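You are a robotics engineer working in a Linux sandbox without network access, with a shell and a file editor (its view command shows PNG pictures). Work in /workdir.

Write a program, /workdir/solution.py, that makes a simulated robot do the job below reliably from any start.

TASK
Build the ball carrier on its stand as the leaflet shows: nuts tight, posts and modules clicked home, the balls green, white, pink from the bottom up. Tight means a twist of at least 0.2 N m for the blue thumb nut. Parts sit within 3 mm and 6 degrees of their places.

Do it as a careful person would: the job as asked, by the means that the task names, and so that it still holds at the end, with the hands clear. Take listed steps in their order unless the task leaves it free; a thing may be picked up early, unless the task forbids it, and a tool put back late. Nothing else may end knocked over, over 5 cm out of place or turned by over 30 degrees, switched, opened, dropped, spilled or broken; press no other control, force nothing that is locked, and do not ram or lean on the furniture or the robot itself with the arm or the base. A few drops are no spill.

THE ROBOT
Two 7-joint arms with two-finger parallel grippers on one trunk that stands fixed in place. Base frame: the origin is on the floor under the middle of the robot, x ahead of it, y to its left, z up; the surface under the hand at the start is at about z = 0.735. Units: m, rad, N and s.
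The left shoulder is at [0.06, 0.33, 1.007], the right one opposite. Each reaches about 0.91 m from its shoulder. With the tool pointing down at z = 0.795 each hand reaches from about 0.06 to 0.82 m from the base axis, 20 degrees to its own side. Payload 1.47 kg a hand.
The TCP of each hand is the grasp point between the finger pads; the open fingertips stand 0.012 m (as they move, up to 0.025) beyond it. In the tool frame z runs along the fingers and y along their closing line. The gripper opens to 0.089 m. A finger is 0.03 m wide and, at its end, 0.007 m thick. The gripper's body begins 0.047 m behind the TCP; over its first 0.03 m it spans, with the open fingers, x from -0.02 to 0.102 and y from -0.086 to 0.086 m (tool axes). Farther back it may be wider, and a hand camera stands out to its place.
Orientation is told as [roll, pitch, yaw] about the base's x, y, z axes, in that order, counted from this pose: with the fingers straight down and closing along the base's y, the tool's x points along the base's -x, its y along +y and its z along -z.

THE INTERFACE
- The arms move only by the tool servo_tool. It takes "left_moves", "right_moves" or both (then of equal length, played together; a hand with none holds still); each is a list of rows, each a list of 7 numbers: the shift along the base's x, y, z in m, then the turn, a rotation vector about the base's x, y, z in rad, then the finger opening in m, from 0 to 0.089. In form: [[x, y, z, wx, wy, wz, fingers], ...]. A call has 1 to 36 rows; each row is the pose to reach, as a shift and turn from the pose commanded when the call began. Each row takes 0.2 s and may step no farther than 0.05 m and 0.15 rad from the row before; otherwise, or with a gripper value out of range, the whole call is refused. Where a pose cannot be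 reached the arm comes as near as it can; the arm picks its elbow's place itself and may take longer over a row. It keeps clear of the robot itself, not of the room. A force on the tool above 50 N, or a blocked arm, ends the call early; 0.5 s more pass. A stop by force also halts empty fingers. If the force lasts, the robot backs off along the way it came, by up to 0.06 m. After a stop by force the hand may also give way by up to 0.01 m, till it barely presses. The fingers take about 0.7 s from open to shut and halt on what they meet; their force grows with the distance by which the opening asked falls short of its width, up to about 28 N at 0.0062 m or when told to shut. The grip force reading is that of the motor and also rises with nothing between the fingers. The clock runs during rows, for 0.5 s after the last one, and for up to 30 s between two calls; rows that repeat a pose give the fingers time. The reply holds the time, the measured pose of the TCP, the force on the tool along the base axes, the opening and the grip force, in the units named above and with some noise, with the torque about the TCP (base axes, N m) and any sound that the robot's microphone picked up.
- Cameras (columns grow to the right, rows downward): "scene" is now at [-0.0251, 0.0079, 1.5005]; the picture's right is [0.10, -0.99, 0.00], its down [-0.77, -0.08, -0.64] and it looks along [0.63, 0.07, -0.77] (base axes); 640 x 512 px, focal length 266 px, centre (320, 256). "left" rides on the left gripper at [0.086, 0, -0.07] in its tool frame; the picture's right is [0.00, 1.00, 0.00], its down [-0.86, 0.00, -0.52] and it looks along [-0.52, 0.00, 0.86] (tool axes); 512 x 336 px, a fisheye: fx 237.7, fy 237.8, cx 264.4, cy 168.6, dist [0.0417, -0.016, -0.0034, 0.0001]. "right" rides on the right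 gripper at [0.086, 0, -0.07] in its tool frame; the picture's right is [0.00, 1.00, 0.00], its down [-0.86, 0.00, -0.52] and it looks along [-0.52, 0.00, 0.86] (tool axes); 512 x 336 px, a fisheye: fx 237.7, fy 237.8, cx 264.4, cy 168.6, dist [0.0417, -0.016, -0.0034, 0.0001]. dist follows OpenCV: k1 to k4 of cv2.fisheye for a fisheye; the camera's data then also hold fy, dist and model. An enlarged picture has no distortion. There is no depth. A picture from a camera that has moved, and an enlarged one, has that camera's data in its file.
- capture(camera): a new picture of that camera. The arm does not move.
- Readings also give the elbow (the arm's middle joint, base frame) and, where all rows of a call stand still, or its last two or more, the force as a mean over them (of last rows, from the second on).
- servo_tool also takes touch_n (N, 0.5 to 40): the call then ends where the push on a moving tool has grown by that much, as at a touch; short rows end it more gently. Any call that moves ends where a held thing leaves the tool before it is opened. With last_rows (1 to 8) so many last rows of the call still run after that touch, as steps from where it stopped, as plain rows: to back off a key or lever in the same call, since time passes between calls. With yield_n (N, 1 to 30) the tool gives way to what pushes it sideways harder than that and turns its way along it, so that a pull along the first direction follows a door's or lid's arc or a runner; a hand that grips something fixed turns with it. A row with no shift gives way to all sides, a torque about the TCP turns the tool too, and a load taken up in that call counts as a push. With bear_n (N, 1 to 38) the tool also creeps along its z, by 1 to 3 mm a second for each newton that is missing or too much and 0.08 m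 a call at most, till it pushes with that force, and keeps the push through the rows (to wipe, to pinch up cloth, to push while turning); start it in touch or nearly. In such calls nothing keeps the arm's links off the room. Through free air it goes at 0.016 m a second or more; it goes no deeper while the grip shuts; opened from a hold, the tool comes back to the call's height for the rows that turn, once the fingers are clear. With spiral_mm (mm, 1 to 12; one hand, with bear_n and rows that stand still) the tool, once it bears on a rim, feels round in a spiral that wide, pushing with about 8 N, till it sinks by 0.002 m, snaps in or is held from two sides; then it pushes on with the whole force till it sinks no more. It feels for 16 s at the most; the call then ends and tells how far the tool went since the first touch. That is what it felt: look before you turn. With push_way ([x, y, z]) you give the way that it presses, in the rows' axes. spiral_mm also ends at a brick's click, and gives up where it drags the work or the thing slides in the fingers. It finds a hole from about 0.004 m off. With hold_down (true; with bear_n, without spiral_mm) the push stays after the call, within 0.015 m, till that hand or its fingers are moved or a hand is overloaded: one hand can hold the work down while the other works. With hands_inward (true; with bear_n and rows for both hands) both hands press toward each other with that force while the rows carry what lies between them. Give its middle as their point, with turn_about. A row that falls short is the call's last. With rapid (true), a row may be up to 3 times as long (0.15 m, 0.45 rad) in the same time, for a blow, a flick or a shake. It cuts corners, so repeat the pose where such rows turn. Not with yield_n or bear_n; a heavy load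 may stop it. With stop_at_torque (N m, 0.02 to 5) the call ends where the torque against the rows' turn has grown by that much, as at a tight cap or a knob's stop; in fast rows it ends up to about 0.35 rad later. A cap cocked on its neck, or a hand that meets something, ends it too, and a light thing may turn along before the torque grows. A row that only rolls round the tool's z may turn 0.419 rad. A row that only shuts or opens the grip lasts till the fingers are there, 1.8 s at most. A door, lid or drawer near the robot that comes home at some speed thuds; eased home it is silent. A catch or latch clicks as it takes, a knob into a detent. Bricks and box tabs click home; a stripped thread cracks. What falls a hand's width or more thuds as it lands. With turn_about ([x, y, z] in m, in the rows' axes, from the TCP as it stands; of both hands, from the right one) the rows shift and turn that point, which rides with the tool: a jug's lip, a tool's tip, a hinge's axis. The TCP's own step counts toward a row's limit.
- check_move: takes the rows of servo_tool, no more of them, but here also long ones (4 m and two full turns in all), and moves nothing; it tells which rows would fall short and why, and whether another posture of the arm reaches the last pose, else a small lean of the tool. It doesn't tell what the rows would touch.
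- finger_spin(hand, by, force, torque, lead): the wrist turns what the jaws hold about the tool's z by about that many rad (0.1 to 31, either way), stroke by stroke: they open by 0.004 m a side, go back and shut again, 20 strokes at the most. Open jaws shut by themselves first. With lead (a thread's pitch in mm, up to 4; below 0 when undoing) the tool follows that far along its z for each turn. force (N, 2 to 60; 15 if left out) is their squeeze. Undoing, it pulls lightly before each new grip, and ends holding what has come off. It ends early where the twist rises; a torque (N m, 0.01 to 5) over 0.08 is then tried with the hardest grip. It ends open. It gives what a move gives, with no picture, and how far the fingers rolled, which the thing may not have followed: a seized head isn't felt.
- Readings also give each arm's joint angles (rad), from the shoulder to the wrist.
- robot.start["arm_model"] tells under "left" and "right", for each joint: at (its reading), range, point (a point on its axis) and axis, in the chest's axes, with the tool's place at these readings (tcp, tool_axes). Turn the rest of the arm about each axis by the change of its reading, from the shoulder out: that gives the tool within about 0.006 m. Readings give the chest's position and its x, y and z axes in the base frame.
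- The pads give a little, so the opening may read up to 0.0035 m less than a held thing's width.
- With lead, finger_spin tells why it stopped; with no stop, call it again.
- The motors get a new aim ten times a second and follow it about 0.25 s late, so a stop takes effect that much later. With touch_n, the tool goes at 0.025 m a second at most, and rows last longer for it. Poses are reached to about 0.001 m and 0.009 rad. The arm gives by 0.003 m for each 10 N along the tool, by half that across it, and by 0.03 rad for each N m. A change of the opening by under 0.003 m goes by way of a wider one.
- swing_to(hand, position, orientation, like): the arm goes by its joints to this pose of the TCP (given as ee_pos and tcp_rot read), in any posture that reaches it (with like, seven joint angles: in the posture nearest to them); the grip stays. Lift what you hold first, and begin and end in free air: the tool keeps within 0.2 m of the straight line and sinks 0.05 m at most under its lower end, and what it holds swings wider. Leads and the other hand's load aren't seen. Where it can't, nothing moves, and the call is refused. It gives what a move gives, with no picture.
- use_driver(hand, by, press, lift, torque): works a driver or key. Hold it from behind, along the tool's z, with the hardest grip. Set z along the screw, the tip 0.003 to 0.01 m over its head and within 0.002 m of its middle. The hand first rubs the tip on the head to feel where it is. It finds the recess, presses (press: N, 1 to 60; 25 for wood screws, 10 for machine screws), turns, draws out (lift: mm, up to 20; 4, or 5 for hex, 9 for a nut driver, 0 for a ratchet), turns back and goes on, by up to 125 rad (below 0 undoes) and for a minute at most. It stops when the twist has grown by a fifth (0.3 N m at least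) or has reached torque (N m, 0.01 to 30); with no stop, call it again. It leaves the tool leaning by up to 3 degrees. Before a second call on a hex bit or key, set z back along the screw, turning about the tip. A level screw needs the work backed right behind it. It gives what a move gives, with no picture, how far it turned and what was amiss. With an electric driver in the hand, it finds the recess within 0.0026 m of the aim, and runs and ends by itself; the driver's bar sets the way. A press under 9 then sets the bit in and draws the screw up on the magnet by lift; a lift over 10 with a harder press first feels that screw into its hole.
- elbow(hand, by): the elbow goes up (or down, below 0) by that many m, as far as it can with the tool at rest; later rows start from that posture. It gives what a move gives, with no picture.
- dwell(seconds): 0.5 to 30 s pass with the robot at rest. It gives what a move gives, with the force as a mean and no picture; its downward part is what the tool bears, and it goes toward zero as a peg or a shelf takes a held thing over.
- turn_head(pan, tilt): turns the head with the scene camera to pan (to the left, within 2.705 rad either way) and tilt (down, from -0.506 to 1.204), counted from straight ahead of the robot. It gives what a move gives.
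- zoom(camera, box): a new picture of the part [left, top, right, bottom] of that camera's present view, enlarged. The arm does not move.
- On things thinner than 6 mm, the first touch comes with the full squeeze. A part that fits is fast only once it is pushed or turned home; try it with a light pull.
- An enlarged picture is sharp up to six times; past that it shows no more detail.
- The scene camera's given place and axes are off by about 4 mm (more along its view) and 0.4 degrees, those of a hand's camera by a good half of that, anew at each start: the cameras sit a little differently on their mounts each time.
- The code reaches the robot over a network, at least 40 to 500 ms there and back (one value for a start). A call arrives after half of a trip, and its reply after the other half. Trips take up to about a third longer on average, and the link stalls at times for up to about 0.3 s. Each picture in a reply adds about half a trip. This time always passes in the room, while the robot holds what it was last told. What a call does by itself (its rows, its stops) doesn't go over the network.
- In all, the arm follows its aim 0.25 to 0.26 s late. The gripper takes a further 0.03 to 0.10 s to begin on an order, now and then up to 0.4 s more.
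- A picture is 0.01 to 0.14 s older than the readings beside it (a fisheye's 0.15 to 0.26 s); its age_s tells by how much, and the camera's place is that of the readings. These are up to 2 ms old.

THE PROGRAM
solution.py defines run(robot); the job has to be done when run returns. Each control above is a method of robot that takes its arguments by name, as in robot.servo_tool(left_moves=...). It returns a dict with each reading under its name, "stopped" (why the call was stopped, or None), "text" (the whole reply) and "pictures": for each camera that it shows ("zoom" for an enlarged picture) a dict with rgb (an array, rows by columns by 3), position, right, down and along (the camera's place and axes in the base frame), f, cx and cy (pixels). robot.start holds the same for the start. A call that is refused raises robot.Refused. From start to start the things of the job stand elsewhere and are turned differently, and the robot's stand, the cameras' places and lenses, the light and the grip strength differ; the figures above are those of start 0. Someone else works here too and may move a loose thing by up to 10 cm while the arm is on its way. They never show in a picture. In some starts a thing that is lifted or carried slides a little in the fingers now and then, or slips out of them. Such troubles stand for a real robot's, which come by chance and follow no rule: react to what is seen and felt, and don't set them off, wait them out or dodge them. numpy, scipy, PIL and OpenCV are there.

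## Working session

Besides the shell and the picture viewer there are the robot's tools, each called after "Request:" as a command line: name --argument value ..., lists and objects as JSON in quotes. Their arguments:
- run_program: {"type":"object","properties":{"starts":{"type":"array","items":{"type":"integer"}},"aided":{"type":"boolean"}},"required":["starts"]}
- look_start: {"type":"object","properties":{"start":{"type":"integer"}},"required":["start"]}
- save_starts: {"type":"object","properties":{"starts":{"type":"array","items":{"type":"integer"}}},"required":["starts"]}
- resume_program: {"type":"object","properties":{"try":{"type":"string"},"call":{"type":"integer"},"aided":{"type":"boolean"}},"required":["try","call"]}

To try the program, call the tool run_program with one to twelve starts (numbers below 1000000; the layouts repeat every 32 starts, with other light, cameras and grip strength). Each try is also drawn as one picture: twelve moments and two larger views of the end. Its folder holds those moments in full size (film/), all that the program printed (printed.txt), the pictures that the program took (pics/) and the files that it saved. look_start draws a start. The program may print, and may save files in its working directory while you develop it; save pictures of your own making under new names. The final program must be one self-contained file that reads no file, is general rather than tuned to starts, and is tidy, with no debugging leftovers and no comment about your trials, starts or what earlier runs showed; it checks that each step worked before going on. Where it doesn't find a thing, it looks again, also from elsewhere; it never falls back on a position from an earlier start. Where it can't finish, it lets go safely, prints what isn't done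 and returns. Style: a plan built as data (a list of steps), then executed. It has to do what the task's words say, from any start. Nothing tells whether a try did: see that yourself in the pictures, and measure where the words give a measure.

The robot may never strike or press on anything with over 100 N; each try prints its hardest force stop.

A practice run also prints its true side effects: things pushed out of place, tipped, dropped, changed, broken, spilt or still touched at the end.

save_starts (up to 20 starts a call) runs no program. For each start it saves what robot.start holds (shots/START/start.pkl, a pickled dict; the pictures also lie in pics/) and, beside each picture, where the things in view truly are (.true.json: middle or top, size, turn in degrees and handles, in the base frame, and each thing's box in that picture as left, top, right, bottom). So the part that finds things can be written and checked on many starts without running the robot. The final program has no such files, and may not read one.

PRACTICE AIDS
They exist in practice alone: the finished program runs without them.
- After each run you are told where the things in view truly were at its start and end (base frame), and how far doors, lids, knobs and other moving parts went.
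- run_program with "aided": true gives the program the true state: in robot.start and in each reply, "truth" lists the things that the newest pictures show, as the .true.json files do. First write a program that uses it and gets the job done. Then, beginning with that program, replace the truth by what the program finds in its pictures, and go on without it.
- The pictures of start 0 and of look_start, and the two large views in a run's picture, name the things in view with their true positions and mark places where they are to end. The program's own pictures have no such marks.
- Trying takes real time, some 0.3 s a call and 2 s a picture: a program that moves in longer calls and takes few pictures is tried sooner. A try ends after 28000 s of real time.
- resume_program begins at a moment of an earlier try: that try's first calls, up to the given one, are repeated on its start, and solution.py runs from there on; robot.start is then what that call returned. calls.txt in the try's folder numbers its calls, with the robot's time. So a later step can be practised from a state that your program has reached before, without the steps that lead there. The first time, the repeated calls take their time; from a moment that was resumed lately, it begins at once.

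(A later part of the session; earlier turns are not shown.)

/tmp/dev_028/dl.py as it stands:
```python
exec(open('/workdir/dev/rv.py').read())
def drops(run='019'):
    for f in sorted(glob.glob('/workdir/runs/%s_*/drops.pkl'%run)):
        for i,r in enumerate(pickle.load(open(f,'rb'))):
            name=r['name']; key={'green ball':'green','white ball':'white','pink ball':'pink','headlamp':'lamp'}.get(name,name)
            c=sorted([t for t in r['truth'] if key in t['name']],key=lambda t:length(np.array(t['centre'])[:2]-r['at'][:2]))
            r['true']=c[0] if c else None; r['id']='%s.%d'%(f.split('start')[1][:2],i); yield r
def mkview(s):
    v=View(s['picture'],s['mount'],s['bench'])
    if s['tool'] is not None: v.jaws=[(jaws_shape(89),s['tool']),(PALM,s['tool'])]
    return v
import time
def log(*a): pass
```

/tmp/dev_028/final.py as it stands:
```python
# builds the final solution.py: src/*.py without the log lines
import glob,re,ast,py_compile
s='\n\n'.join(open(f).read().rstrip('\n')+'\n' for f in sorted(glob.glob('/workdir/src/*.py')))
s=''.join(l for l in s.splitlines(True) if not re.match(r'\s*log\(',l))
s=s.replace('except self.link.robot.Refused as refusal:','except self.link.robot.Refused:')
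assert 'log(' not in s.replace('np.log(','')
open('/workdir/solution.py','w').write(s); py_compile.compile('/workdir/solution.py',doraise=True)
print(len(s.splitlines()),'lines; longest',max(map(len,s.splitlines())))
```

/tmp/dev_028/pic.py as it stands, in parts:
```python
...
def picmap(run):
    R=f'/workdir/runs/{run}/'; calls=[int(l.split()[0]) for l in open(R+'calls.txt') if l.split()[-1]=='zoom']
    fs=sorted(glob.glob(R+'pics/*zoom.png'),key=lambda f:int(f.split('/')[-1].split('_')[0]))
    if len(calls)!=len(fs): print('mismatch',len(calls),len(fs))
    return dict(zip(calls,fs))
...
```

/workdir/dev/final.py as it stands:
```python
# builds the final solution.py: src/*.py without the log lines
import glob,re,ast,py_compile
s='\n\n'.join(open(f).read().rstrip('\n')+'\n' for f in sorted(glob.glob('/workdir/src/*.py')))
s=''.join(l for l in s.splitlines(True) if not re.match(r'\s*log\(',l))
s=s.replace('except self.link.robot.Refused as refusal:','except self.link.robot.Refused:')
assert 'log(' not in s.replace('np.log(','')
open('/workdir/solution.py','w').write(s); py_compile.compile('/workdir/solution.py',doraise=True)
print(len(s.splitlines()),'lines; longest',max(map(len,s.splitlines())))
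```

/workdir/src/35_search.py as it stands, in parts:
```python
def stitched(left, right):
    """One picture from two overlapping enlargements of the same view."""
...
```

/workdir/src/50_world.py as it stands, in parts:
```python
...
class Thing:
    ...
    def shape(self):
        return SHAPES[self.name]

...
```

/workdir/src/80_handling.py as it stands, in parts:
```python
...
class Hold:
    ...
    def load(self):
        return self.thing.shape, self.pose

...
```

Request:
run_program --starts '[144]'

```text
start 144: the program ran to its end; ended at 331 s after 127 calls; force stops 0; side effects: none; picture: runs/032_start144/film.png
truly, at the start (base frame, m): cart chassis middle [0.48, 0.34, 0.758], turned -95.0 degrees; wheelset middle [0.701, 0.583, 0.763], turned -140.0 degrees; wheelset middle [0.584, 0.366, 0.765], turned -14.0 degrees; cart deck middle [0.481, 0.007, 0.743], turned -91.0 degrees; teal rack frame middle [0.354, 0.208, 0.74], turned -42.0 degrees; purple rack frame middle [0.377, 0.545, 0.74], turned 144.0 degrees; green cargo ball middle [0.624, -0.298, 0.761], turned -124.0 degrees; white cargo ball middle [0.793, -0.252, 0.761], turned -58.0 degrees; pink cargo ball middle [0.455, -0.183, 0.761], turned 10.0 degrees; rack cross middle [0.374, 0.394, 0.747], turned -156.0 degrees; blue thumb nut middle [0.371, -0.147, 0.742], turned 148.0 degrees; blue thumb nut middle [0.338, 0.32, 0.742], turned -88.0 degrees; drive motor middle [0.399, 0.084, 0.752], turned -13.0 degrees; battery block middle [0.648, -0.004, 0.75], turned -81.0 degrees; receiver block middle [0.332, 0.1, 0.746], turned 81.0 degrees; headlamp middle [0.383, -0.241, 0.75], turned -67.0 degrees
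truly, at the end (base frame, m): cart chassis middle [0.573, 0.166, 0.78], turned -91.0 degrees; wheelset middle [0.575, 0.27, 0.773], turned -91.0 degrees; wheelset middle [0.394, -0.05, 0.763], turned -180.0 degrees; cart deck middle [0.458, -0.002, 0.743], turned -97.0 degrees; teal rack frame middle [0.354, 0.208, 0.74], turned -42.0 degrees; purple rack frame middle [0.377, 0.545, 0.74], turned 144.0 degrees; green cargo ball middle [0.624, -0.298, 0.761], turned -124.0 degrees; white cargo ball middle [0.793, -0.252, 0.761], turned -58.0 degrees; pink cargo ball middle [0.455, -0.183, 0.761], turned 10.0 degrees; rack cross middle [0.374, 0.394, 0.747], turned -156.0 degrees; blue thumb nut middle [0.371, -0.147, 0.742], turned 148.0 degrees; blue thumb nut middle [0.338, 0.32, 0.742], turned -88.0 degrees; drive motor middle [0.399, 0.084, 0.752], turned -13.0 degrees; battery block middle [0.648, -0.004, 0.75], turned -81.0 degrees; receiver block middle [0.332, 0.1, 0.746], turned 81.0 degrees; headlamp middle [0.383, -0.241, 0.75], turned -67.0 degrees
all done
calls 127 real 280 clicks 0 unheard 0
```

```bash
cd /workdir; python dev/final.py; cp solution.py /tmp/final_033.py; cp -r src /tmp/src_033; grep -nE "log\(|pickle|open\(|truth" solution.py | grep -v "np.log" | head
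```

```text
2684 lines; longest 132
```

Request:
run_program --starts '[20,21,22,23,24,25,26,27,28,29,30,31]'

```text
start 20: the program ran to its end; ended at 1079 s after 300 calls; force stops 0; side effects: none; picture: runs/033_start20/film.png
truly, at the start (base frame, m): cart chassis middle [0.527, 0.205, 0.758], turned -92.0 degrees; wheelset middle [0.711, 0.385, 0.765], turned 135.0 degrees; wheelset middle [0.73, 0.041, 0.763], turned -30.0 degrees; cart deck middle [0.52, -0.124, 0.743], turned -86.0 degrees; teal rack frame middle [0.421, 0.11, 0.74], turned 167.0 degrees; purple rack frame middle [0.434, 0.239, 0.74], turned -85.0 degrees; green cargo ball middle [0.557, -0.423, 0.761], turned -92.0 degrees; white cargo ball middle [0.527, -0.355, 0.761], turned -144.0 degrees; pink cargo ball middle [0.409, -0.282, 0.761], turned 150.0 degrees; rack cross middle [0.48, 0.407, 0.747], turned -25.0 degrees; blue thumb nut middle [0.38, -0.078, 0.742], turned 168.0 degrees; blue thumb nut middle [0.745, -0.132, 0.742], turned -10.0 degrees; drive motor middle [0.894, -0.303, 0.752], turned -149.0 degrees; battery block middle [0.515, -0.309, 0.75], turned 120.0 degrees; receiver block middle [0.416, -0.182, 0.746], turned 51.0 degrees; headlamp middle [0.491, -0.382, 0.75], turned -70.0 degrees
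truly, at the end (base frame, m): cart chassis middle [0.623, 0.016, 0.78], turned -91.0 degrees; wheelset middle [0.621, -0.1, 0.773], turned 89.0 degrees; wheelset middle [0.623, 0.12, 0.773], turned 90.0 degrees; cart deck middle [0.623, 0.01, 0.789], turned -91.0 degrees; teal rack frame middle [0.421, 0.11, 0.74], turned 167.0 degrees; purple rack frame middle [0.434, 0.239, 0.74], turned -85.0 degrees; green cargo ball middle [0.557, -0.423, 0.761], turned -92.0 degrees; white cargo ball middle [0.535, -0.353, 0.761], turned -142.0 degrees; pink cargo ball middle [0.409, -0.282, 0.761], turned 150.0 degrees; rack cross middle [0.48, 0.407, 0.747], turned -25.0 degrees; blue thumb nut middle [0.624, 0.08, 0.798], turned -42.0 degrees; blue thumb nut middle [0.622, -0.06, 0.798], turned 161.0 degrees; drive motor middle [0.894, -0.303, 0.752], turned -149.0 degrees; battery block middle [0.515, -0.309, 0.75], turned 120.0 degrees; receiver block middle [0.416, -0.182, 0.746], turned 51.0 degrees; headlamp middle [0.625, 0.13, 0.806], turned -90.0 degrees
Trying again, because stopped in row 28 (left hand): the held thing left the tool; the commanded pose is now the measured one.
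Trying again, because the headlamp lies otherwise than was planned for.
Trying again, because no hand can bring the motor.
Trying again, because no hand can bring the motor.
Trying again, because no hand can bring the motor.
Trying again, because no hand can bring the motor.
Trying again, because no hand can bring the motor.
Trying again, because no hand can bring the motor.
Trying again, because no hand can bring the motor.
Trying again, because no hand can bring the motor.
Stopped, because no hand can bring the motor.
Not mounted: motor, battery, receiver, post, post, post, post, teal frame, purple frame, green ball, white ball, pink ball, cross.

start 21: the program ran to its end; ended at 1367 s after 538 calls; force stops 0; side effects: none; picture: runs/033_start21/film.png
truly, at the start (base frame, m): cart chassis middle [0.43, 0.259, 0.758], turned -86.0 degrees; wheelset middle [0.74, 0.457, 0.763], turned -110.0 degrees; wheelset middle [0.579, 0.222, 0.763], turned -100.0 degrees; cart deck middle [0.419, -0.078, 0.743], turned -87.0 degrees; teal rack frame middle [0.307, 0.213, 0.74], turned 179.0 degrees; purple rack frame middle [0.324, 0.357, 0.74], turned 48.0 degrees; green cargo ball middle [0.322, -0.035, 0.761], turned -173.0 degrees; white cargo ball middle [0.334, -0.177, 0.761], turned 85.0 degrees; pink cargo ball middle [0.497, -0.299, 0.769], turned 22.0 degrees; rack cross middle [0.355, 0.49, 0.747], turned 38.0 degrees; blue thumb nut middle [0.523, -0.023, 0.742], turned -87.0 degrees; blue thumb nut middle [0.585, 0.199, 0.742], turned 48.0 degrees; drive motor middle [0.727, -0.288, 0.752], turned -90.0 degrees; battery block middle [0.586, 0.021, 0.75], turned -9.0 degrees; receiver block middle [0.34, -0.269, 0.746], turned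 131.0 degrees; headlamp middle [0.296, 0.091, 0.75], turned 83.0 degrees
truly, at the end (base frame, m): cart chassis middle [0.523, 0.116, 0.78], turned -89.0 degrees; wheelset middle [0.524, 0.0, 0.773], turned -89.0 degrees; wheelset middle [0.523, 0.22, 0.773], turned -90.0 degrees; cart deck middle [0.523, 0.11, 0.789], turned -90.0 degrees; teal rack frame middle [0.524, 0.13, 0.866], turned 90.0 degrees; purple rack frame middle [0.524, 0.13, 0.948], turned 90.0 degrees; green cargo ball middle [0.519, 0.13, 0.817], turned 7.0 degrees; white cargo ball middle [0.525, 0.129, 0.868], turned -101.0 degrees; pink cargo ball middle [0.523, 0.138, 0.92], turned -131.0 degrees; rack cross middle [0.524, 0.13, 0.965], turned 90.0 degrees; blue thumb nut middle [0.523, 0.18, 0.798], turned -34.0 degrees; blue thumb nut middle [0.524, 0.04, 0.798], turned 142.0 degrees; drive motor middle [0.537, 0.0, 0.808], turned -89.0 degrees; battery block middle [0.523, 0.072, 0.806], turned 90.0 degrees; receiver block middle [0.523, 0.072, 0.826], turned -90.0 degrees; headlamp middle [0.523, 0.23, 0.806], turned -90.0 degrees
The ball carrier is built.

start 22: the program ran to its end; ended at 1364 s after 527 calls; force stops 0; side effects: none; picture: runs/033_start22/film.png
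truly, at the start (base frame, m): cart chassis middle [0.419, 0.228, 0.758], turned -91.0 degrees; wheelset middle [0.486, 0.46, 0.763], turned 66.0 degrees; wheelset middle [0.55, 0.254, 0.765], turned 22.0 degrees; cart deck middle [0.423, -0.095, 0.743], turned -88.0 degrees; teal rack frame middle [0.311, 0.133, 0.74], turned 53.0 degrees; purple rack frame middle [0.32, 0.325, 0.74], turned -45.0 degrees; green cargo ball middle [0.674, -0.361, 0.761], turned 89.0 degrees; white cargo ball middle [0.526, -0.205, 0.769], turned 53.0 degrees; pink cargo ball middle [0.613, 0.108, 0.761], turned 106.0 degrees; rack cross middle [0.316, 0.469, 0.747], turned 161.0 degrees; blue thumb nut middle [0.328, 0.023, 0.742], turned -12.0 degrees; blue thumb nut middle [0.536, -0.079, 0.742], turned 3.0 degrees; drive motor middle [0.324, -0.353, 0.752], turned 168.0 degrees; battery block middle [0.336, -0.268, 0.75], turned 64.0 degrees; receiver block middle [0.32, -0.158, 0.746], turned 93.0 degrees; headlamp middle [0.434, -0.358, 0.75], turned 61.0 degrees
truly, at the end (base frame, m): cart chassis middle [0.523, 0.066, 0.78], turned -89.0 degrees; wheelset middle [0.521, 0.17, 0.773], turned 90.0 degrees; wheelset middle [0.524, -0.05, 0.773], turned 90.0 degrees; cart deck middle [0.522, 0.061, 0.789], turned -89.0 degrees; teal rack frame middle [0.523, 0.08, 0.866], turned 91.0 degrees; purple rack frame middle [0.522, 0.08, 0.948], turned 1.0 degrees; green cargo ball middle [0.518, 0.081, 0.817], turned 134.0 degrees; white cargo ball middle [0.524, 0.08, 0.868], turned 165.0 degrees; pink cargo ball middle [0.515, 0.08, 0.919], turned 134.0 degrees; rack cross middle [0.522, 0.08, 0.965], turned 0.0 degrees; blue thumb nut middle [0.522, 0.13, 0.798], turned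 129.0 degrees; blue thumb nut middle [0.524, -0.01, 0.798], turned 130.0 degrees; drive motor middle [0.537, -0.049, 0.808], turned -90.0 degrees; battery block middle [0.523, 0.023, 0.806], turned -89.0 degrees; receiver block middle [0.523, 0.023, 0.826], turned -89.0 degrees; headlamp middle [0.521, 0.181, 0.806], turned -90.0 degrees
Trying again, because the nut is not where it was.
Trying again, because stopped in row 7 (right hand): the held thing left the tool; the commanded pose is now the measured one.
The ball carrier is built.

start 23: the program ran to its end; ended at 1394 s after 544 calls; force stops 0; side effects: none; picture: runs/033_start23/film.png
truly, at the start (base frame, m): cart chassis middle [0.422, 0.282, 0.758], turned -96.0 degrees; wheelset middle [0.6, 0.494, 0.765], turned 121.0 degrees; wheelset middle [0.578, 0.295, 0.763], turned -76.0 degrees; cart deck middle [0.611, 0.125, 0.743], turned -92.0 degrees; teal rack frame middle [0.315, 0.166, 0.74], turned 28.0 degrees; purple rack frame middle [0.313, 0.307, 0.74], turned 68.0 degrees; green cargo ball middle [0.68, -0.268, 0.761], turned -137.0 degrees; white cargo ball middle [0.321, 0.17, 0.761], turned 80.0 degrees; pink cargo ball middle [0.327, -0.058, 0.761], turned 40.0 degrees; rack cross middle [0.401, 0.534, 0.747], turned 125.0 degrees; blue thumb nut middle [0.303, -0.178, 0.742], turned 175.0 degrees; blue thumb nut middle [0.485, 0.041, 0.742], turned 93.0 degrees; drive motor middle [0.315, 0.084, 0.752], turned -95.0 degrees; battery block middle [0.422, 0.092, 0.75], turned -88.0 degrees; receiver block middle [0.424, -0.222, 0.746], turned -94.0 degrees; headlamp middle [0.355, -0.228, 0.75], turned 152.0 degrees
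truly, at the end (base frame, m): cart chassis middle [0.523, 0.166, 0.78], turned -90.0 degrees; wheelset middle [0.525, 0.27, 0.773], turned 89.0 degrees; wheelset middle [0.521, 0.05, 0.773], turned -91.0 degrees; cart deck middle [0.522, 0.16, 0.789], turned -90.0 degrees; teal rack frame middle [0.522, 0.181, 0.866], turned 90.0 degrees; purple rack frame middle [0.523, 0.18, 0.948], turned -90.0 degrees; green cargo ball middle [0.523, 0.176, 0.817], turned 72.0 degrees; white cargo ball middle [0.521, 0.182, 0.869], turned 100.0 degrees; pink cargo ball middle [0.53, 0.18, 0.92], turned -136.0 degrees; rack cross middle [0.523, 0.18, 0.965], turned 180.0 degrees; blue thumb nut middle [0.523, 0.09, 0.798], turned -142.0 degrees; blue thumb nut middle [0.523, 0.23, 0.798], turned -80.0 degrees; drive motor middle [0.535, 0.05, 0.808], turned -90.0 degrees; battery block middle [0.522, 0.122, 0.806], turned -90.0 degrees; receiver block middle [0.522, 0.122, 0.826], turned -90.0 degrees; headlamp middle [0.523, 0.28, 0.806], turned -91.0 degrees
Trying again, because the headlamp lies otherwise than was planned for.
The ball carrier is built.

start 24: the program ran to its end; ended at 1460 s after 549 calls; force stops 0; side effects: none; picture: runs/033_start24/film.png
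truly, at the start (base frame, m): cart chassis middle [0.518, 0.334, 0.758], turned -94.0 degrees; wheelset middle [0.77, 0.514, 0.763], turned 12.0 degrees; wheelset middle [0.658, 0.341, 0.767], turned -90.0 degrees; cart deck middle [0.528, -0.062, 0.743], turned -91.0 degrees; teal rack frame middle [0.406, 0.015, 0.74], turned -159.0 degrees; purple rack frame middle [0.419, 0.374, 0.74], turned -28.0 degrees; green cargo ball middle [0.562, -0.318, 0.761], turned -88.0 degrees; white cargo ball middle [0.474, -0.106, 0.761], turned 168.0 degrees; pink cargo ball middle [0.4, -0.286, 0.761], turned 177.0 degrees; rack cross middle [0.525, 0.139, 0.747], turned -99.0 degrees; blue thumb nut middle [0.696, 0.08, 0.742], turned -124.0 degrees; blue thumb nut middle [0.591, 0.228, 0.742], turned -61.0 degrees; drive motor middle [0.521, -0.235, 0.752], turned -94.0 degrees; battery block middle [0.406, -0.137, 0.75], turned 151.0 degrees; receiver block middle [0.695, 0.009, 0.746], turned -124.0 degrees; headlamp middle [0.39, -0.226, 0.75], turned 86.0 degrees
truly, at the end (base frame, m): cart chassis middle [0.623, 0.116, 0.78], turned -90.0 degrees; wheelset middle [0.623, 0.0, 0.773], turned 90.0 degrees; wheelset middle [0.622, 0.22, 0.773], turned -90.0 degrees; cart deck middle [0.623, 0.11, 0.789], turned -90.0 degrees; teal rack frame middle [0.622, 0.13, 0.866], turned -90.0 degrees; purple rack frame middle [0.624, 0.13, 0.948], turned 1.0 degrees; green cargo ball middle [0.628, 0.13, 0.817], turned 40.0 degrees; white cargo ball middle [0.621, 0.13, 0.868], turned -15.0 degrees; pink cargo ball middle [0.627, 0.127, 0.92], turned -54.0 degrees; rack cross middle [0.624, 0.13, 0.965], turned -180.0 degrees; blue thumb nut middle [0.622, 0.18, 0.798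], turned 128.0 degrees; blue thumb nut middle [0.623, 0.04, 0.798], turned -177.0 degrees; drive motor middle [0.638, 0.0, 0.808], turned -89.0 degrees; battery block middle [0.624, 0.072, 0.806], turned -90.0 degrees; receiver block middle [0.624, 0.072, 0.826], turned 91.0 degrees; headlamp middle [0.622, 0.23, 0.806], turned -89.0 degrees
Trying again, because the post lies otherwise than was planned for.
Trying again, because the cross is not where it was.
The ball carrier is built.

start 25: the program ran to its end; ended at 1583 s after 646 calls; force stops 0; side effects: none; picture: runs/033_start25/film.png
truly, at the start (base frame, m): cart chassis middle [0.516, 0.317, 0.758], turned -98.0 degrees; wheelset middle [0.637, 0.43, 0.767], turned 145.0 degrees; wheelset middle [0.675, 0.283, 0.763], turned 116.0 degrees; cart deck middle [0.528, 0.011, 0.743], turned -91.0 degrees; teal rack frame middle [0.424, -0.027, 0.74], turned 59.0 degrees; purple rack frame middle [0.401, 0.357, 0.74], turned -113.0 degrees; green cargo ball middle [0.74, -0.27, 0.761], turned -155.0 degrees; white cargo ball middle [0.678, 0.127, 0.761], turned -95.0 degrees; pink cargo ball middle [0.453, -0.267, 0.761], turned -18.0 degrees; rack cross middle [0.483, 0.531, 0.747], turned 94.0 degrees; blue thumb nut middle [0.409, 0.091, 0.742], turned 94.0 degrees; blue thumb nut middle [0.726, -0.015, 0.742], turned -2.0 degrees; drive motor middle [0.387, -0.144, 0.752], turned -147.0 degrees; battery block middle [0.523, -0.171, 0.75], turned 76.0 degrees; receiver block middle [0.694, 0.044, 0.746], turned 34.0 degrees; headlamp middle [0.784, -0.087, 0.75], turned -107.0 degrees
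truly, at the end (base frame, m): cart chassis middle [0.622, 0.166, 0.78], turned -90.0 degrees; wheelset middle [0.621, 0.27, 0.773], turned 90.0 degrees; wheelset middle [0.623, 0.05, 0.773], turned 90.0 degrees; cart deck middle [0.623, 0.16, 0.789], turned -90.0 degrees; teal rack frame middle [0.623, 0.18, 0.866], turned -90.0 degrees; purple rack frame middle [0.622, 0.18, 0.948], turned -90.0 degrees; green cargo ball middle [0.618, 0.18, 0.817], turned -81.0 degrees; white cargo ball middle [0.625, 0.18, 0.868], turned -79.0 degrees; pink cargo ball middle [0.63, 0.18, 0.92], turned 89.0 degrees; rack cross middle [0.622, 0.18, 0.965], turned 90.0 degrees; blue thumb nut middle [0.622, 0.23, 0.798], turned -173.0 degrees; blue thumb nut middle [0.622, 0.09, 0.798], turned 123.0 degrees; drive motor middle [0.636, 0.05, 0.808], turned -90.0 degrees; battery block middle [0.623, 0.122, 0.806], turned 90.0 degrees; receiver block middle [0.623, 0.122, 0.826], turned -90.0 degrees; headlamp middle [0.622, 0.28, 0.806], turned -90.0 degrees
Trying again, because the headlamp lies otherwise than was planned for.
Trying again, because the post lies otherwise than was planned for.
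Trying again, because the jaws did not close on the cross.
The ball carrier is built.

start 26: the program ran to its end; ended at 1443 s after 550 calls; force stops 0; side effects: none; picture: runs/033_start26/film.png
truly, at the start (base frame, m): cart chassis middle [0.492, 0.286, 0.758], turned -90.0 degrees; wheelset middle [0.657, 0.395, 0.765], turned -95.0 degrees; wheelset middle [0.575, 0.249, 0.763], turned -36.0 degrees; cart deck middle [0.476, -0.023, 0.743], turned -92.0 degrees; teal rack frame middle [0.373, 0.226, 0.74], turned -101.0 degrees; purple rack frame middle [0.373, 0.378, 0.74], turned 61.0 degrees; green cargo ball middle [0.721, -0.224, 0.761], turned -30.0 degrees; white cargo ball middle [0.725, -0.332, 0.761], turned 116.0 degrees; pink cargo ball middle [0.666, 0.051, 0.761], turned -57.0 degrees; rack cross middle [0.456, 0.506, 0.747], turned -173.0 degrees; blue thumb nut middle [0.369, 0.136, 0.742], turned 113.0 degrees; blue thumb nut middle [0.477, -0.269, 0.742], turned 36.0 degrees; drive motor middle [0.849, -0.206, 0.752], turned -98.0 degrees; battery block middle [0.622, -0.061, 0.75], turned -4.0 degrees; receiver block middle [0.388, -0.03, 0.746], turned 21.0 degrees; headlamp middle [0.471, -0.207, 0.75], turned -30.0 degrees
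truly, at the end (base frame, m): cart chassis middle [0.573, 0.116, 0.78], turned -89.0 degrees; wheelset middle [0.57, 0.22, 0.773], turned -89.0 degrees; wheelset middle [0.574, 0.0, 0.773], turned -89.0 degrees; cart deck middle [0.573, 0.11, 0.789], turned -90.0 degrees; teal rack frame middle [0.573, 0.131, 0.866], turned 90.0 degrees; purple rack frame middle [0.573, 0.13, 0.948], turned -180.0 degrees; green cargo ball middle [0.578, 0.13, 0.817], turned 88.0 degrees; white cargo ball middle [0.571, 0.131, 0.868], turned -123.0 degrees; pink cargo ball middle [0.566, 0.13, 0.92], turned -11.0 degrees; rack cross middle [0.573, 0.131, 0.965], turned -179.0 degrees; blue thumb nut middle [0.572, 0.18, 0.798], turned -33.0 degrees; blue thumb nut middle [0.574, 0.04, 0.798], turned -106.0 degrees; drive motor middle [0.587, 0.0, 0.808], turned -90.0 degrees; battery block middle [0.573, 0.072, 0.806], turned 90.0 degrees; receiver block middle [0.573, 0.072, 0.826], turned -90.0 degrees; headlamp middle [0.572, 0.23, 0.806], turned -90.0 degrees
Trying again, because the battery is not where it was.
The ball carrier is built.

start 27: the program ran to its end; ended at 1672 s after 577 calls; force stops 0; side effects: none; picture: runs/033_start27/film.png
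truly, at the start (base frame, m): cart chassis middle [0.483, 0.216, 0.758], turned -88.0 degrees; wheelset middle [0.655, 0.176, 0.763], turned 17.0 degrees; wheelset middle [0.677, 0.4, 0.765], turned 91.0 degrees; cart deck middle [0.456, -0.093, 0.743], turned -95.0 degrees; teal rack frame middle [0.379, 0.115, 0.74], turned -76.0 degrees; purple rack frame middle [0.468, 0.43, 0.74], turned -129.0 degrees; green cargo ball middle [0.648, -0.084, 0.761], turned -74.0 degrees; white cargo ball middle [0.796, -0.203, 0.761], turned 89.0 degrees; pink cargo ball middle [0.577, -0.27, 0.769], turned 128.0 degrees; rack cross middle [0.374, 0.259, 0.747], turned -59.0 degrees; blue thumb nut middle [0.642, -0.002, 0.742], turned -80.0 degrees; blue thumb nut middle [0.323, -0.101, 0.742], turned 72.0 degrees; drive motor middle [0.744, -0.287, 0.752], turned 111.0 degrees; battery block middle [0.372, -0.323, 0.75], turned 129.0 degrees; receiver block middle [0.66, -0.408, 0.746], turned -11.0 degrees; headlamp middle [0.451, -0.32, 0.75], turned 173.0 degrees
truly, at the end (base frame, m): cart chassis middle [0.573, 0.066, 0.78], turned -90.0 degrees; wheelset middle [0.572, -0.05, 0.773], turned 90.0 degrees; wheelset middle [0.573, 0.17, 0.773], turned 90.0 degrees; cart deck middle [0.573, 0.061, 0.789], turned -90.0 degrees; teal rack frame middle [0.573, 0.081, 0.866], turned 91.0 degrees; purple rack frame middle [0.572, 0.081, 0.948], turned 0.0 degrees; green cargo ball middle [0.568, 0.081, 0.817], turned -147.0 degrees; white cargo ball middle [0.575, 0.081, 0.868], turned 142.0 degrees; pink cargo ball middle [0.565, 0.081, 0.919], turned -108.0 degrees; rack cross middle [0.573, 0.08, 0.965], turned -90.0 degrees; blue thumb nut middle [0.573, -0.01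, 0.798], turned 75.0 degrees; blue thumb nut middle [0.572, 0.13, 0.798], turned 154.0 degrees; drive motor middle [0.587, -0.049, 0.808], turned -90.0 degrees; battery block middle [0.573, 0.023, 0.806], turned -90.0 degrees; receiver block middle [0.573, 0.023, 0.826], turned 90.0 degrees; headlamp middle [0.572, 0.181, 0.806], turned -90.0 degrees
Trying again, because stopped in row 14 (right hand): the held thing left the tool; the commanded pose is now the measured one.
Trying again, because stopped in row 9 (right hand): the held thing left the tool; the commanded pose is now the measured one.
The ball carrier is built.

start 28: the program ran to its end; ended at 1503 s after 533 calls; force stops 0; side effects: none; picture: runs/033_start28/film.png
truly, at the start (base frame, m): cart chassis middle [0.541, 0.203, 0.758], turned -88.0 degrees; wheelset middle [0.567, 0.53, 0.763], turned 102.0 degrees; wheelset middle [0.725, 0.367, 0.765], turned -86.0 degrees; cart deck middle [0.533, -0.08, 0.743], turned -92.0 degrees; teal rack frame middle [0.402, 0.091, 0.74], turned 86.0 degrees; purple rack frame middle [0.43, 0.208, 0.74], turned -96.0 degrees; green cargo ball middle [0.526, -0.319, 0.761], turned -99.0 degrees; white cargo ball middle [0.708, 0.069, 0.761], turned -139.0 degrees; pink cargo ball middle [0.739, -0.222, 0.761], turned -170.0 degrees; rack cross middle [0.458, 0.448, 0.747], turned 37.0 degrees; blue thumb nut middle [0.631, -0.087, 0.742], turned -44.0 degrees; blue thumb nut middle [0.371, -0.095, 0.742], turned -160.0 degrees; drive motor middle [0.476, -0.32, 0.752], turned -41.0 degrees; battery block middle [0.429, -0.037, 0.75], turned 6.0 degrees; receiver block middle [0.432, -0.156, 0.746], turned 58.0 degrees;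 headlamp middle [0.723, -0.044, 0.75], turned -152.0 degrees
truly, at the end (base frame, m): cart chassis middle [0.623, 0.066, 0.78], turned -89.0 degrees; wheelset middle [0.624, -0.051, 0.773], turned 91.0 degrees; wheelset middle [0.621, 0.17, 0.773], turned -89.0 degrees; cart deck middle [0.623, 0.06, 0.789], turned -89.0 degrees; teal rack frame middle [0.623, 0.079, 0.866], turned 91.0 degrees; purple rack frame middle [0.623, 0.08, 0.948], turned 91.0 degrees; green cargo ball middle [0.621, 0.082, 0.817], turned 29.0 degrees; white cargo ball middle [0.624, 0.078, 0.869], turned -146.0 degrees; pink cargo ball middle [0.623, 0.087, 0.92], turned 49.0 degrees; rack cross middle [0.623, 0.08, 0.965], turned -89.0 degrees; blue thumb nut middle [0.624, -0.01, 0.798], turned 127.0 degrees; blue thumb nut middle [0.622, 0.13, 0.798], turned -79.0 degrees; drive motor middle [0.638, -0.05, 0.808], turned -90.0 degrees; battery block middle [0.624, 0.022, 0.806], turned -89.0 degrees; receiver block middle [0.624, 0.022, 0.826], turned -89.0 degrees; headlamp middle [0.622, 0.18, 0.806], turned -89.0 degrees
Trying again, because the headlamp lies otherwise than was planned for.
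The ball carrier is built.

start 29: the program ran to its end; ended at 1643 s after 607 calls; force stops 0; side effects: none; picture: runs/033_start29/film.png
truly, at the start (base frame, m): cart chassis middle [0.48, 0.285, 0.758], turned -90.0 degrees; wheelset middle [0.683, 0.45, 0.763], turned -149.0 degrees; wheelset middle [0.553, 0.249, 0.763], turned 20.0 degrees; cart deck middle [0.479, -0.078, 0.743], turned -94.0 degrees; teal rack frame middle [0.385, 0.201, 0.74], turned 25.0 degrees; purple rack frame middle [0.366, 0.379, 0.74], turned 110.0 degrees; green cargo ball middle [0.362, -0.235, 0.761], turned 156.0 degrees; white cargo ball middle [0.65, 0.134, 0.761], turned -165.0 degrees; pink cargo ball middle [0.373, 0.039, 0.761], turned -81.0 degrees; rack cross middle [0.459, 0.488, 0.747], turned -6.0 degrees; blue thumb nut middle [0.371, 0.3, 0.742], turned -164.0 degrees; blue thumb nut middle [0.319, -0.079, 0.742], turned -103.0 degrees; drive motor middle [0.781, -0.307, 0.752], turned -100.0 degrees; battery block middle [0.665, -0.034, 0.75], turned 156.0 degrees; receiver block middle [0.379, -0.099, 0.746], turned -33.0 degrees; headlamp middle [0.491, -0.325, 0.75], turned 157.0 degrees
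truly, at the end (base frame, m): cart chassis middle [0.573, 0.116, 0.78], turned -89.0 degrees; wheelset middle [0.574, 0.0, 0.773], turned -90.0 degrees; wheelset middle [0.571, 0.22, 0.773], turned 92.0 degrees; cart deck middle [0.574, 0.11, 0.789], turned -89.0 degrees; teal rack frame middle [0.572, 0.131, 0.866], turned 91.0 degrees; purple rack frame middle [0.573, 0.131, 0.948], turned -179.0 degrees; green cargo ball middle [0.577, 0.131, 0.817], turned -24.0 degrees; white cargo ball middle [0.571, 0.13, 0.869], turned -90.0 degrees; pink cargo ball middle [0.581, 0.131, 0.92], turned 87.0 degrees; rack cross middle [0.573, 0.131, 0.965], turned 0.0 degrees; blue thumb nut middle [0.572, 0.18, 0.798], turned 10.0 degrees; blue thumb nut middle [0.574, 0.04, 0.798], turned -69.0 degrees; drive motor middle [0.588, 0.001, 0.808], turned -89.0 degrees; battery block middle [0.574, 0.072, 0.806], turned -89.0 degrees; receiver block middle [0.574, 0.072, 0.826], turned 91.0 degrees; headlamp middle [0.572, 0.23, 0.806], turned -91.0 degrees
Trying again, because the headlamp lies otherwise than was planned for.
Trying again, because stopped in row 9 (left hand): the held thing left the tool; the commanded pose is now the measured one.
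Trying again, because the post has left the hand.
Trying again, because the white ball is not where it was.
The ball carrier is built.

start 30: the program ran to its end; ended at 2192 s after 631 calls; force stops 0; side effects: none; picture: runs/033_start30/film.png
truly, at the start (base frame, m): cart chassis middle [0.543, 0.136, 0.758], turned -84.0 degrees; wheelset middle [0.653, 0.426, 0.763], turned -96.0 degrees; wheelset middle [0.707, 0.283, 0.767], turned 159.0 degrees; cart deck middle [0.583, -0.161, 0.743], turned -93.0 degrees; teal rack frame middle [0.441, 0.082, 0.74], turned -166.0 degrees; purple rack frame middle [0.526, 0.375, 0.74], turned -4.0 degrees; green cargo ball middle [0.529, -0.408, 0.761], turned -54.0 degrees; white cargo ball middle [0.773, 0.057, 0.761], turned -105.0 degrees; pink cargo ball middle [0.742, -0.411, 0.761], turned 3.0 degrees; rack cross middle [0.748, 0.155, 0.747], turned -105.0 degrees; blue thumb nut middle [0.473, -0.217, 0.742], turned 84.0 degrees; blue thumb nut middle [0.504, -0.036, 0.742], turned 107.0 degrees; drive motor middle [0.874, -0.268, 0.752], turned -169.0 degrees; battery block middle [0.487, -0.154, 0.75], turned 100.0 degrees; receiver block middle [0.431, -0.279, 0.746], turned -1.0 degrees; headlamp middle [0.767, -0.113, 0.75], turned 101.0 degrees
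truly, at the end (base frame, m): cart chassis middle [0.673, 0.016, 0.78], turned -90.0 degrees; wheelset middle [0.673, -0.1, 0.773], turned -90.0 degrees; wheelset middle [0.672, 0.12, 0.773], turned 90.0 degrees; cart deck middle [0.673, 0.011, 0.789], turned -90.0 degrees; teal rack frame middle [0.441, 0.082, 0.74], turned -166.0 degrees; purple rack frame middle [0.526, 0.375, 0.74], turned -4.0 degrees; green cargo ball middle [0.529, -0.408, 0.761], turned -54.0 degrees; white cargo ball middle [0.453, 0.0, 0.761], turned 28.0 degrees; pink cargo ball middle [0.742, -0.411, 0.761], turned 3.0 degrees; rack cross middle [0.456, 0.182, 0.747], turned 90.0 degrees; blue thumb nut middle [0.673, -0.06, 0.798], turned 44.0 degrees; blue thumb nut middle [0.673, 0.08, 0.798], turned 54.0 degrees; drive motor middle [0.687, -0.099, 0.808], turned -90.0 degrees; battery block middle [0.673, -0.027, 0.806], turned -90.0 degrees; receiver block middle [0.673, -0.027, 0.826], turned -89.0 degrees; headlamp middle [0.672, 0.131, 0.806], turned -89.0 degrees
Trying again, because stopped in row 12 (right hand): the held thing left the tool; the commanded pose is now the measured one.
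Trying again, because the post is not where it was.
Trying again, because no hand can bring the post.
Trying again, because no hand can bring the post.
Trying again, because no hand can bring the post.
Trying again, because no hand can bring the post.
Trying again, because no hand can bring the post.
Trying again, because no hand can bring the post.
Trying again, because no hand can bring the post.
Trying again, because no hand can bring the post.
Stopped, because no hand can bring the post.
Not mounted: post, teal frame, purple frame, green ball, white ball, pink ball, cross.

start 31: the program ran to its end; ended at 2316 s after 848 calls; force stops 0; side effects: none; picture: runs/033_start31/film.png
truly, at the start (base frame, m): cart chassis middle [0.583, 0.266, 0.758], turned -88.0 degrees; wheelset middle [0.665, 0.476, 0.765], turned -8.0 degrees; wheelset middle [0.745, 0.31, 0.765], turned 45.0 degrees; cart deck middle [0.578, -0.05, 0.743], turned -92.0 degrees; teal rack frame middle [0.455, 0.206, 0.74], turned 178.0 degrees; purple rack frame middle [0.485, 0.326, 0.74], turned -117.0 degrees; green cargo ball middle [0.729, -0.36, 0.761], turned 40.0 degrees; white cargo ball middle [0.814, -0.181, 0.761], turned -27.0 degrees; pink cargo ball middle [0.698, -0.266, 0.767], turned 63.0 degrees; rack cross middle [0.513, 0.465, 0.747], turned -70.0 degrees; blue thumb nut middle [0.516, 0.121, 0.742], turned 0.0 degrees; blue thumb nut middle [0.46, 0.055, 0.742], turned 101.0 degrees; drive motor middle [0.488, -0.216, 0.752], turned 145.0 degrees; battery block middle [0.488, 0.001, 0.75], turned 82.0 degrees; receiver block middle [0.596, -0.28, 0.746], turned 9.0 degrees; headlamp middle [0.709, 0.005, 0.75], turned -1.0 degrees
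truly, at the end (base frame, m): cart chassis middle [0.673, 0.116, 0.78], turned -89.0 degrees; wheelset middle [0.675, 0.001, 0.773], turned 91.0 degrees; wheelset middle [0.671, 0.221, 0.773], turned 91.0 degrees; cart deck middle [0.673, 0.111, 0.789], turned -89.0 degrees; teal rack frame middle [0.673, 0.13, 0.866], turned 1.0 degrees; purple rack frame middle [0.674, 0.131, 0.948], turned 1.0 degrees; green cargo ball middle [0.673, 0.135, 0.817], turned 178.0 degrees; white cargo ball middle [0.673, 0.129, 0.868], turned 135.0 degrees; pink cargo ball middle [0.673, 0.138, 0.92], turned -140.0 degrees; rack cross middle [0.674, 0.131, 0.965], turned -179.0 degrees; blue thumb nut middle [0.672, 0.18, 0.798], turned 172.0 degrees; blue thumb nut middle [0.674, 0.04, 0.798], turned 125.0 degrees; drive motor middle [0.689, 0.001, 0.808], turned -89.0 degrees; battery block middle [0.674, 0.073, 0.806], turned -89.0 degrees; receiver block middle [0.674, 0.073, 0.826], turned 91.0 degrees; headlamp middle [0.672, 0.231, 0.806], turned -91.0 degrees
Trying again, because the headlamp lies otherwise than was planned for.
Trying again, because the post lies otherwise than was planned for.
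Trying again, because the post is not where it was.
The ball carrier is built.
```

```bash
cd /workdir
ls runs/033_start20 runs/033_start30; tail -5 runs/033_start20/calls.txt | cut -c1-200; cmp solution.py /tmp/final_033.py && echo same
```

```text
runs/033_start20:
calls.txt
film
film.png
pics
printed.txt
solution.py

runs/033_start30:
calls.txt
film
film.png
pics
printed.txt
solution.py
296 1060.3 s zoom
297 1068.9 s zoom
298 1069.4 s zoom
299 1077.9 s zoom
300 1078.5 s zoom
same
```

View /workdir/runs/033_start20/film.png

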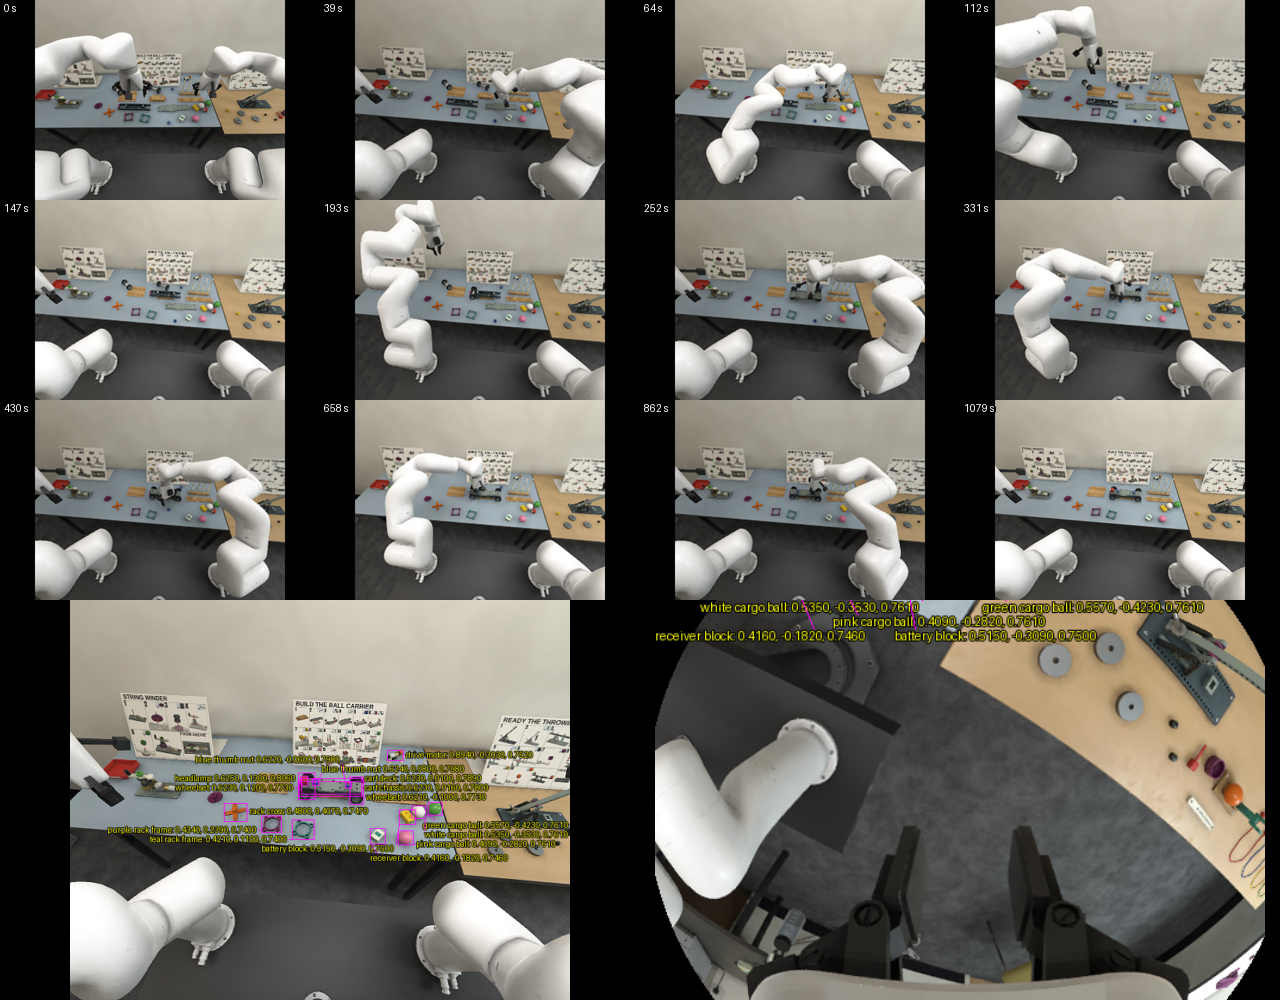

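View /workdir/runs/033_start30/film.png

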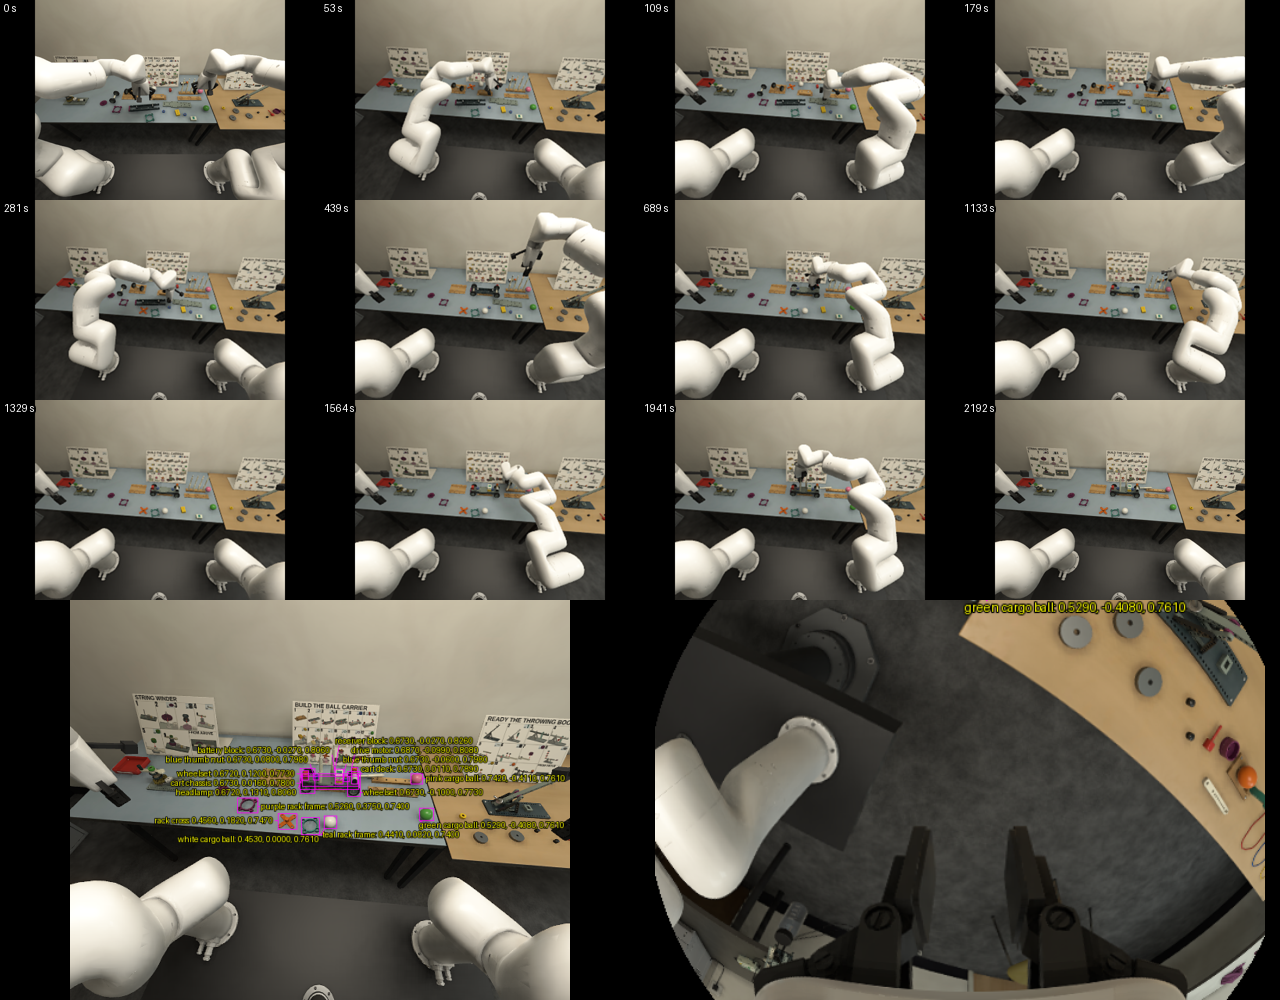

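```bash
cd /workdir; cat > /tmp/d1.py <<'EOF'
exec(open('/workdir/dev/dl.py').read())
import json
sys.path.insert(0,'/workdir/dev'); from pic import picmap
def picture(pics,k):
    d=json.load(open(pics[k][:-3]+'json')); d['rgb']=cv2.imread(pics[k])[...,::-1]; return d
ims=[]
for run in ('033_start20','033_start30'):
    pics=picmap(run); ks=sorted(pics); k=ks[-1]; print(run,ks[-4:])
    ims.append(np.ascontiguousarray(stitched(picture(pics,k-1),picture(pics,k))['rgb'][...,::-1].astype(np.uint8)))
w=min(i.shape[1] for i in ims); cv2.imwrite('/tmp/m.png',np.vstack([i[:,:w] for i in ims]))
EOF
python /tmp/d1.py; cat src/40_arm.py | sed -n 1,120p
```

```text
033_start20 [297, 298, 299, 300]
033_start30 [628, 629, 630, 631]
# -------------------------------------------------------------------- arms

POINTING_DOWN = np.diag([-1.0, 1.0, -1.0])
CAMERA = pose([0.086, 0.0, -0.07], rotation=np.array(
    [[0.0, -0.8557, -0.5174], [1.0, 0.0, 0.0], [0.0, -0.5174, 0.8557]]))
OPEN = 0.089
PACE = 0.025                                # between the stations of a hand's way
FINGER_HALF = 15                            # half a finger's width, mm
UPPER_ARM, FOREARM, FOREARM_RADIUS = 0.2977, 0.3512, 0.06
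WRIST_BACK, WRIST_ASIDE = 0.247, 0.076      # the wrist's pivot, from the TCP
FOREARM_KINK = 0.2225                       # between the forearm and its rolling axis


def tip_reach(opening):
    """How far the fingertips stand beyond the TCP."""
    return float(np.interp(opening, [0.0, 0.014, 0.034, 0.054, 0.07, 0.089],
                           [0.0245, 0.0252, 0.0248, 0.0223, 0.0188, 0.0125]))


@lru_cache(maxsize=None)
def jaws_shape(opening_mm):
    """The two fingers with their knuckles, in the tool's frame."""
    jaw, tip = opening_mm / 2, tip_reach(opening_mm * MM) / MM
    pads = [(2 * FINGER_HALF, thick, near, far) for thick, near, far in ((7.5, 0, 4), (10.5, 4, 8), (13, 8, 42))]
    links = [(18, 29, 38, 53), (18, 54 - 0.28 * jaw, 53, tip + 90)]
    return Shape([block("", (0, side * (jaw + thick / 2), tip - (near + far) / 2), (wide, thick, far - near))
                  for wide, thick, near, far in pads + links for side in BOTH])


PALM = Shape([block("", (3, 0, -62.5), (46, 104, 29), 4)])
HAND_BODY = Shape(PALM.solids + [block("", (-9, 0, -116), (92, 104, 78), 8), rod("", (0, 0, -222), 88, 134),
                                 block("", (92, 0, -81), (28, 28, 28)), block("", (65, 0, -108), (70, 26, 46))])


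@lru_cache(maxsize=None)
def hand_shape(opening_mm):
    """The whole gripper with its camera and the wrist."""
    return Shape(jaws_shape(opening_mm).solids + HAND_BODY.solids)


def tool_axes(yaw, lean=(0, 0, 0)):
    """The axes of a tool that points down at this yaw and is then leant by a rotation vector."""
    return turn(lean) @ turn(UP * yaw) @ POINTING_DOWN


def yaw_and_lean(tool):
    axis = np.cross(-UP, tool[:3, 2])
    lean = unit(axis) * np.arctan2(length(axis), -tool[2, 2])
    return yaw_of(turn(-lean) @ tool[:3, :3] @ POINTING_DOWN), lean


def backed(tool, distance):
    """The tool drawn back along its own axis."""
    return moved(tool, -distance * tool[:3, 2])


def glide(start, end, step=0.04, angle=0.12):
    """Poses on the straight, shortest way from start (left out) to end."""
    shift, twist = end[:3, 3] - start[:3, 3], turn_between(start, end)
    count = int(max(length(shift) / step, length(twist) / angle)) + 1
    return [moved(start, shift * k / count, twist * k / count) for k in range(1, count + 1)]


def resampled(poses, step, angle=0.13):
    """Evenly spaced poses along a chain of them, whose first is left out."""
    shifts = np.diff([each[:3, 3] for each in poses], axis=0)
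    twists = np.array([turn_between(start, end) for start, end in zip(poses, poses[1:])])
    marks = np.cumsum([0, *np.maximum(length(shifts) / step, length(twists) / angle) + 1e-9])
    places = np.interp(np.linspace(0, marks[-1], int(marks[-1]) + 2)[1:-1], marks, range(len(poses)))
    return [moved(poses[int(k)], shifts[int(k)] * (k % 1), twists[int(k)] * (k % 1)) for k in places] + [poses[-1]]


@dataclass
class Posture:
    elbow: np.ndarray
    wrist: np.ndarray
    slack: float        # how much farther the arm could stretch
    bend: float         # between forearm and tool; the wrist is singular at 0
    roll: float         # of the last joint; it ends just short of 0 and of a full turn

    def workable(self, slack=0.006, roll=0.2):
        return (self.slack > slack and self.slack < 0.47 and 0.22 < self.bend < 2.4
                and roll < self.roll < 2 * np.pi - roll)


class Arm:
    """One arm with its gripper and camera."""

    def __init__(self, link, side):
        self.link, self.side = link, side
        self.sign = 1 if side == "left" else -1
        self.shoulder = np.array([0.06, self.sign * 0.33, 1.007])
        self.aim = self.tool
        self.opening, self.parked = OPEN, False
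        self.shunned = []       # poses of the tool at which something went wrong
        self.mount, self.bench = np.eye(4), None     # the camera's error of place, and its colour of the bench
        self.lens = link.robot.start["pictures"][side]

    def reading(self, name):
        return np.array(self.link.readings[f"{self.side}_{name}"])

    @property
    def tool(self):
        axes = Rotation.from_euler("xyz", self.reading("tcp_rot")).as_matrix() @ POINTING_DOWN
        return pose(self.reading("ee_pos"), rotation=axes)

    @property
    def width(self):
        return float(self.reading("gripper_width"))

    def bearing(self, point):
        return np.arctan2(*(point - self.shoulder)[1::-1])

    def posture(self, tool):
        """How the arm stands, elbow up, with the tool at that pose."""
        axis = tool[:3, 2]
        forearm = unit(self.shoulder - tool[:3, 3]) * [1, 1, 0]
        for _ in range(4):
            aside = unit(forearm - axis * (forearm @ axis))
            wrist = tool[:3, 3] - WRIST_BACK * axis + WRIST_ASIDE * aside
```

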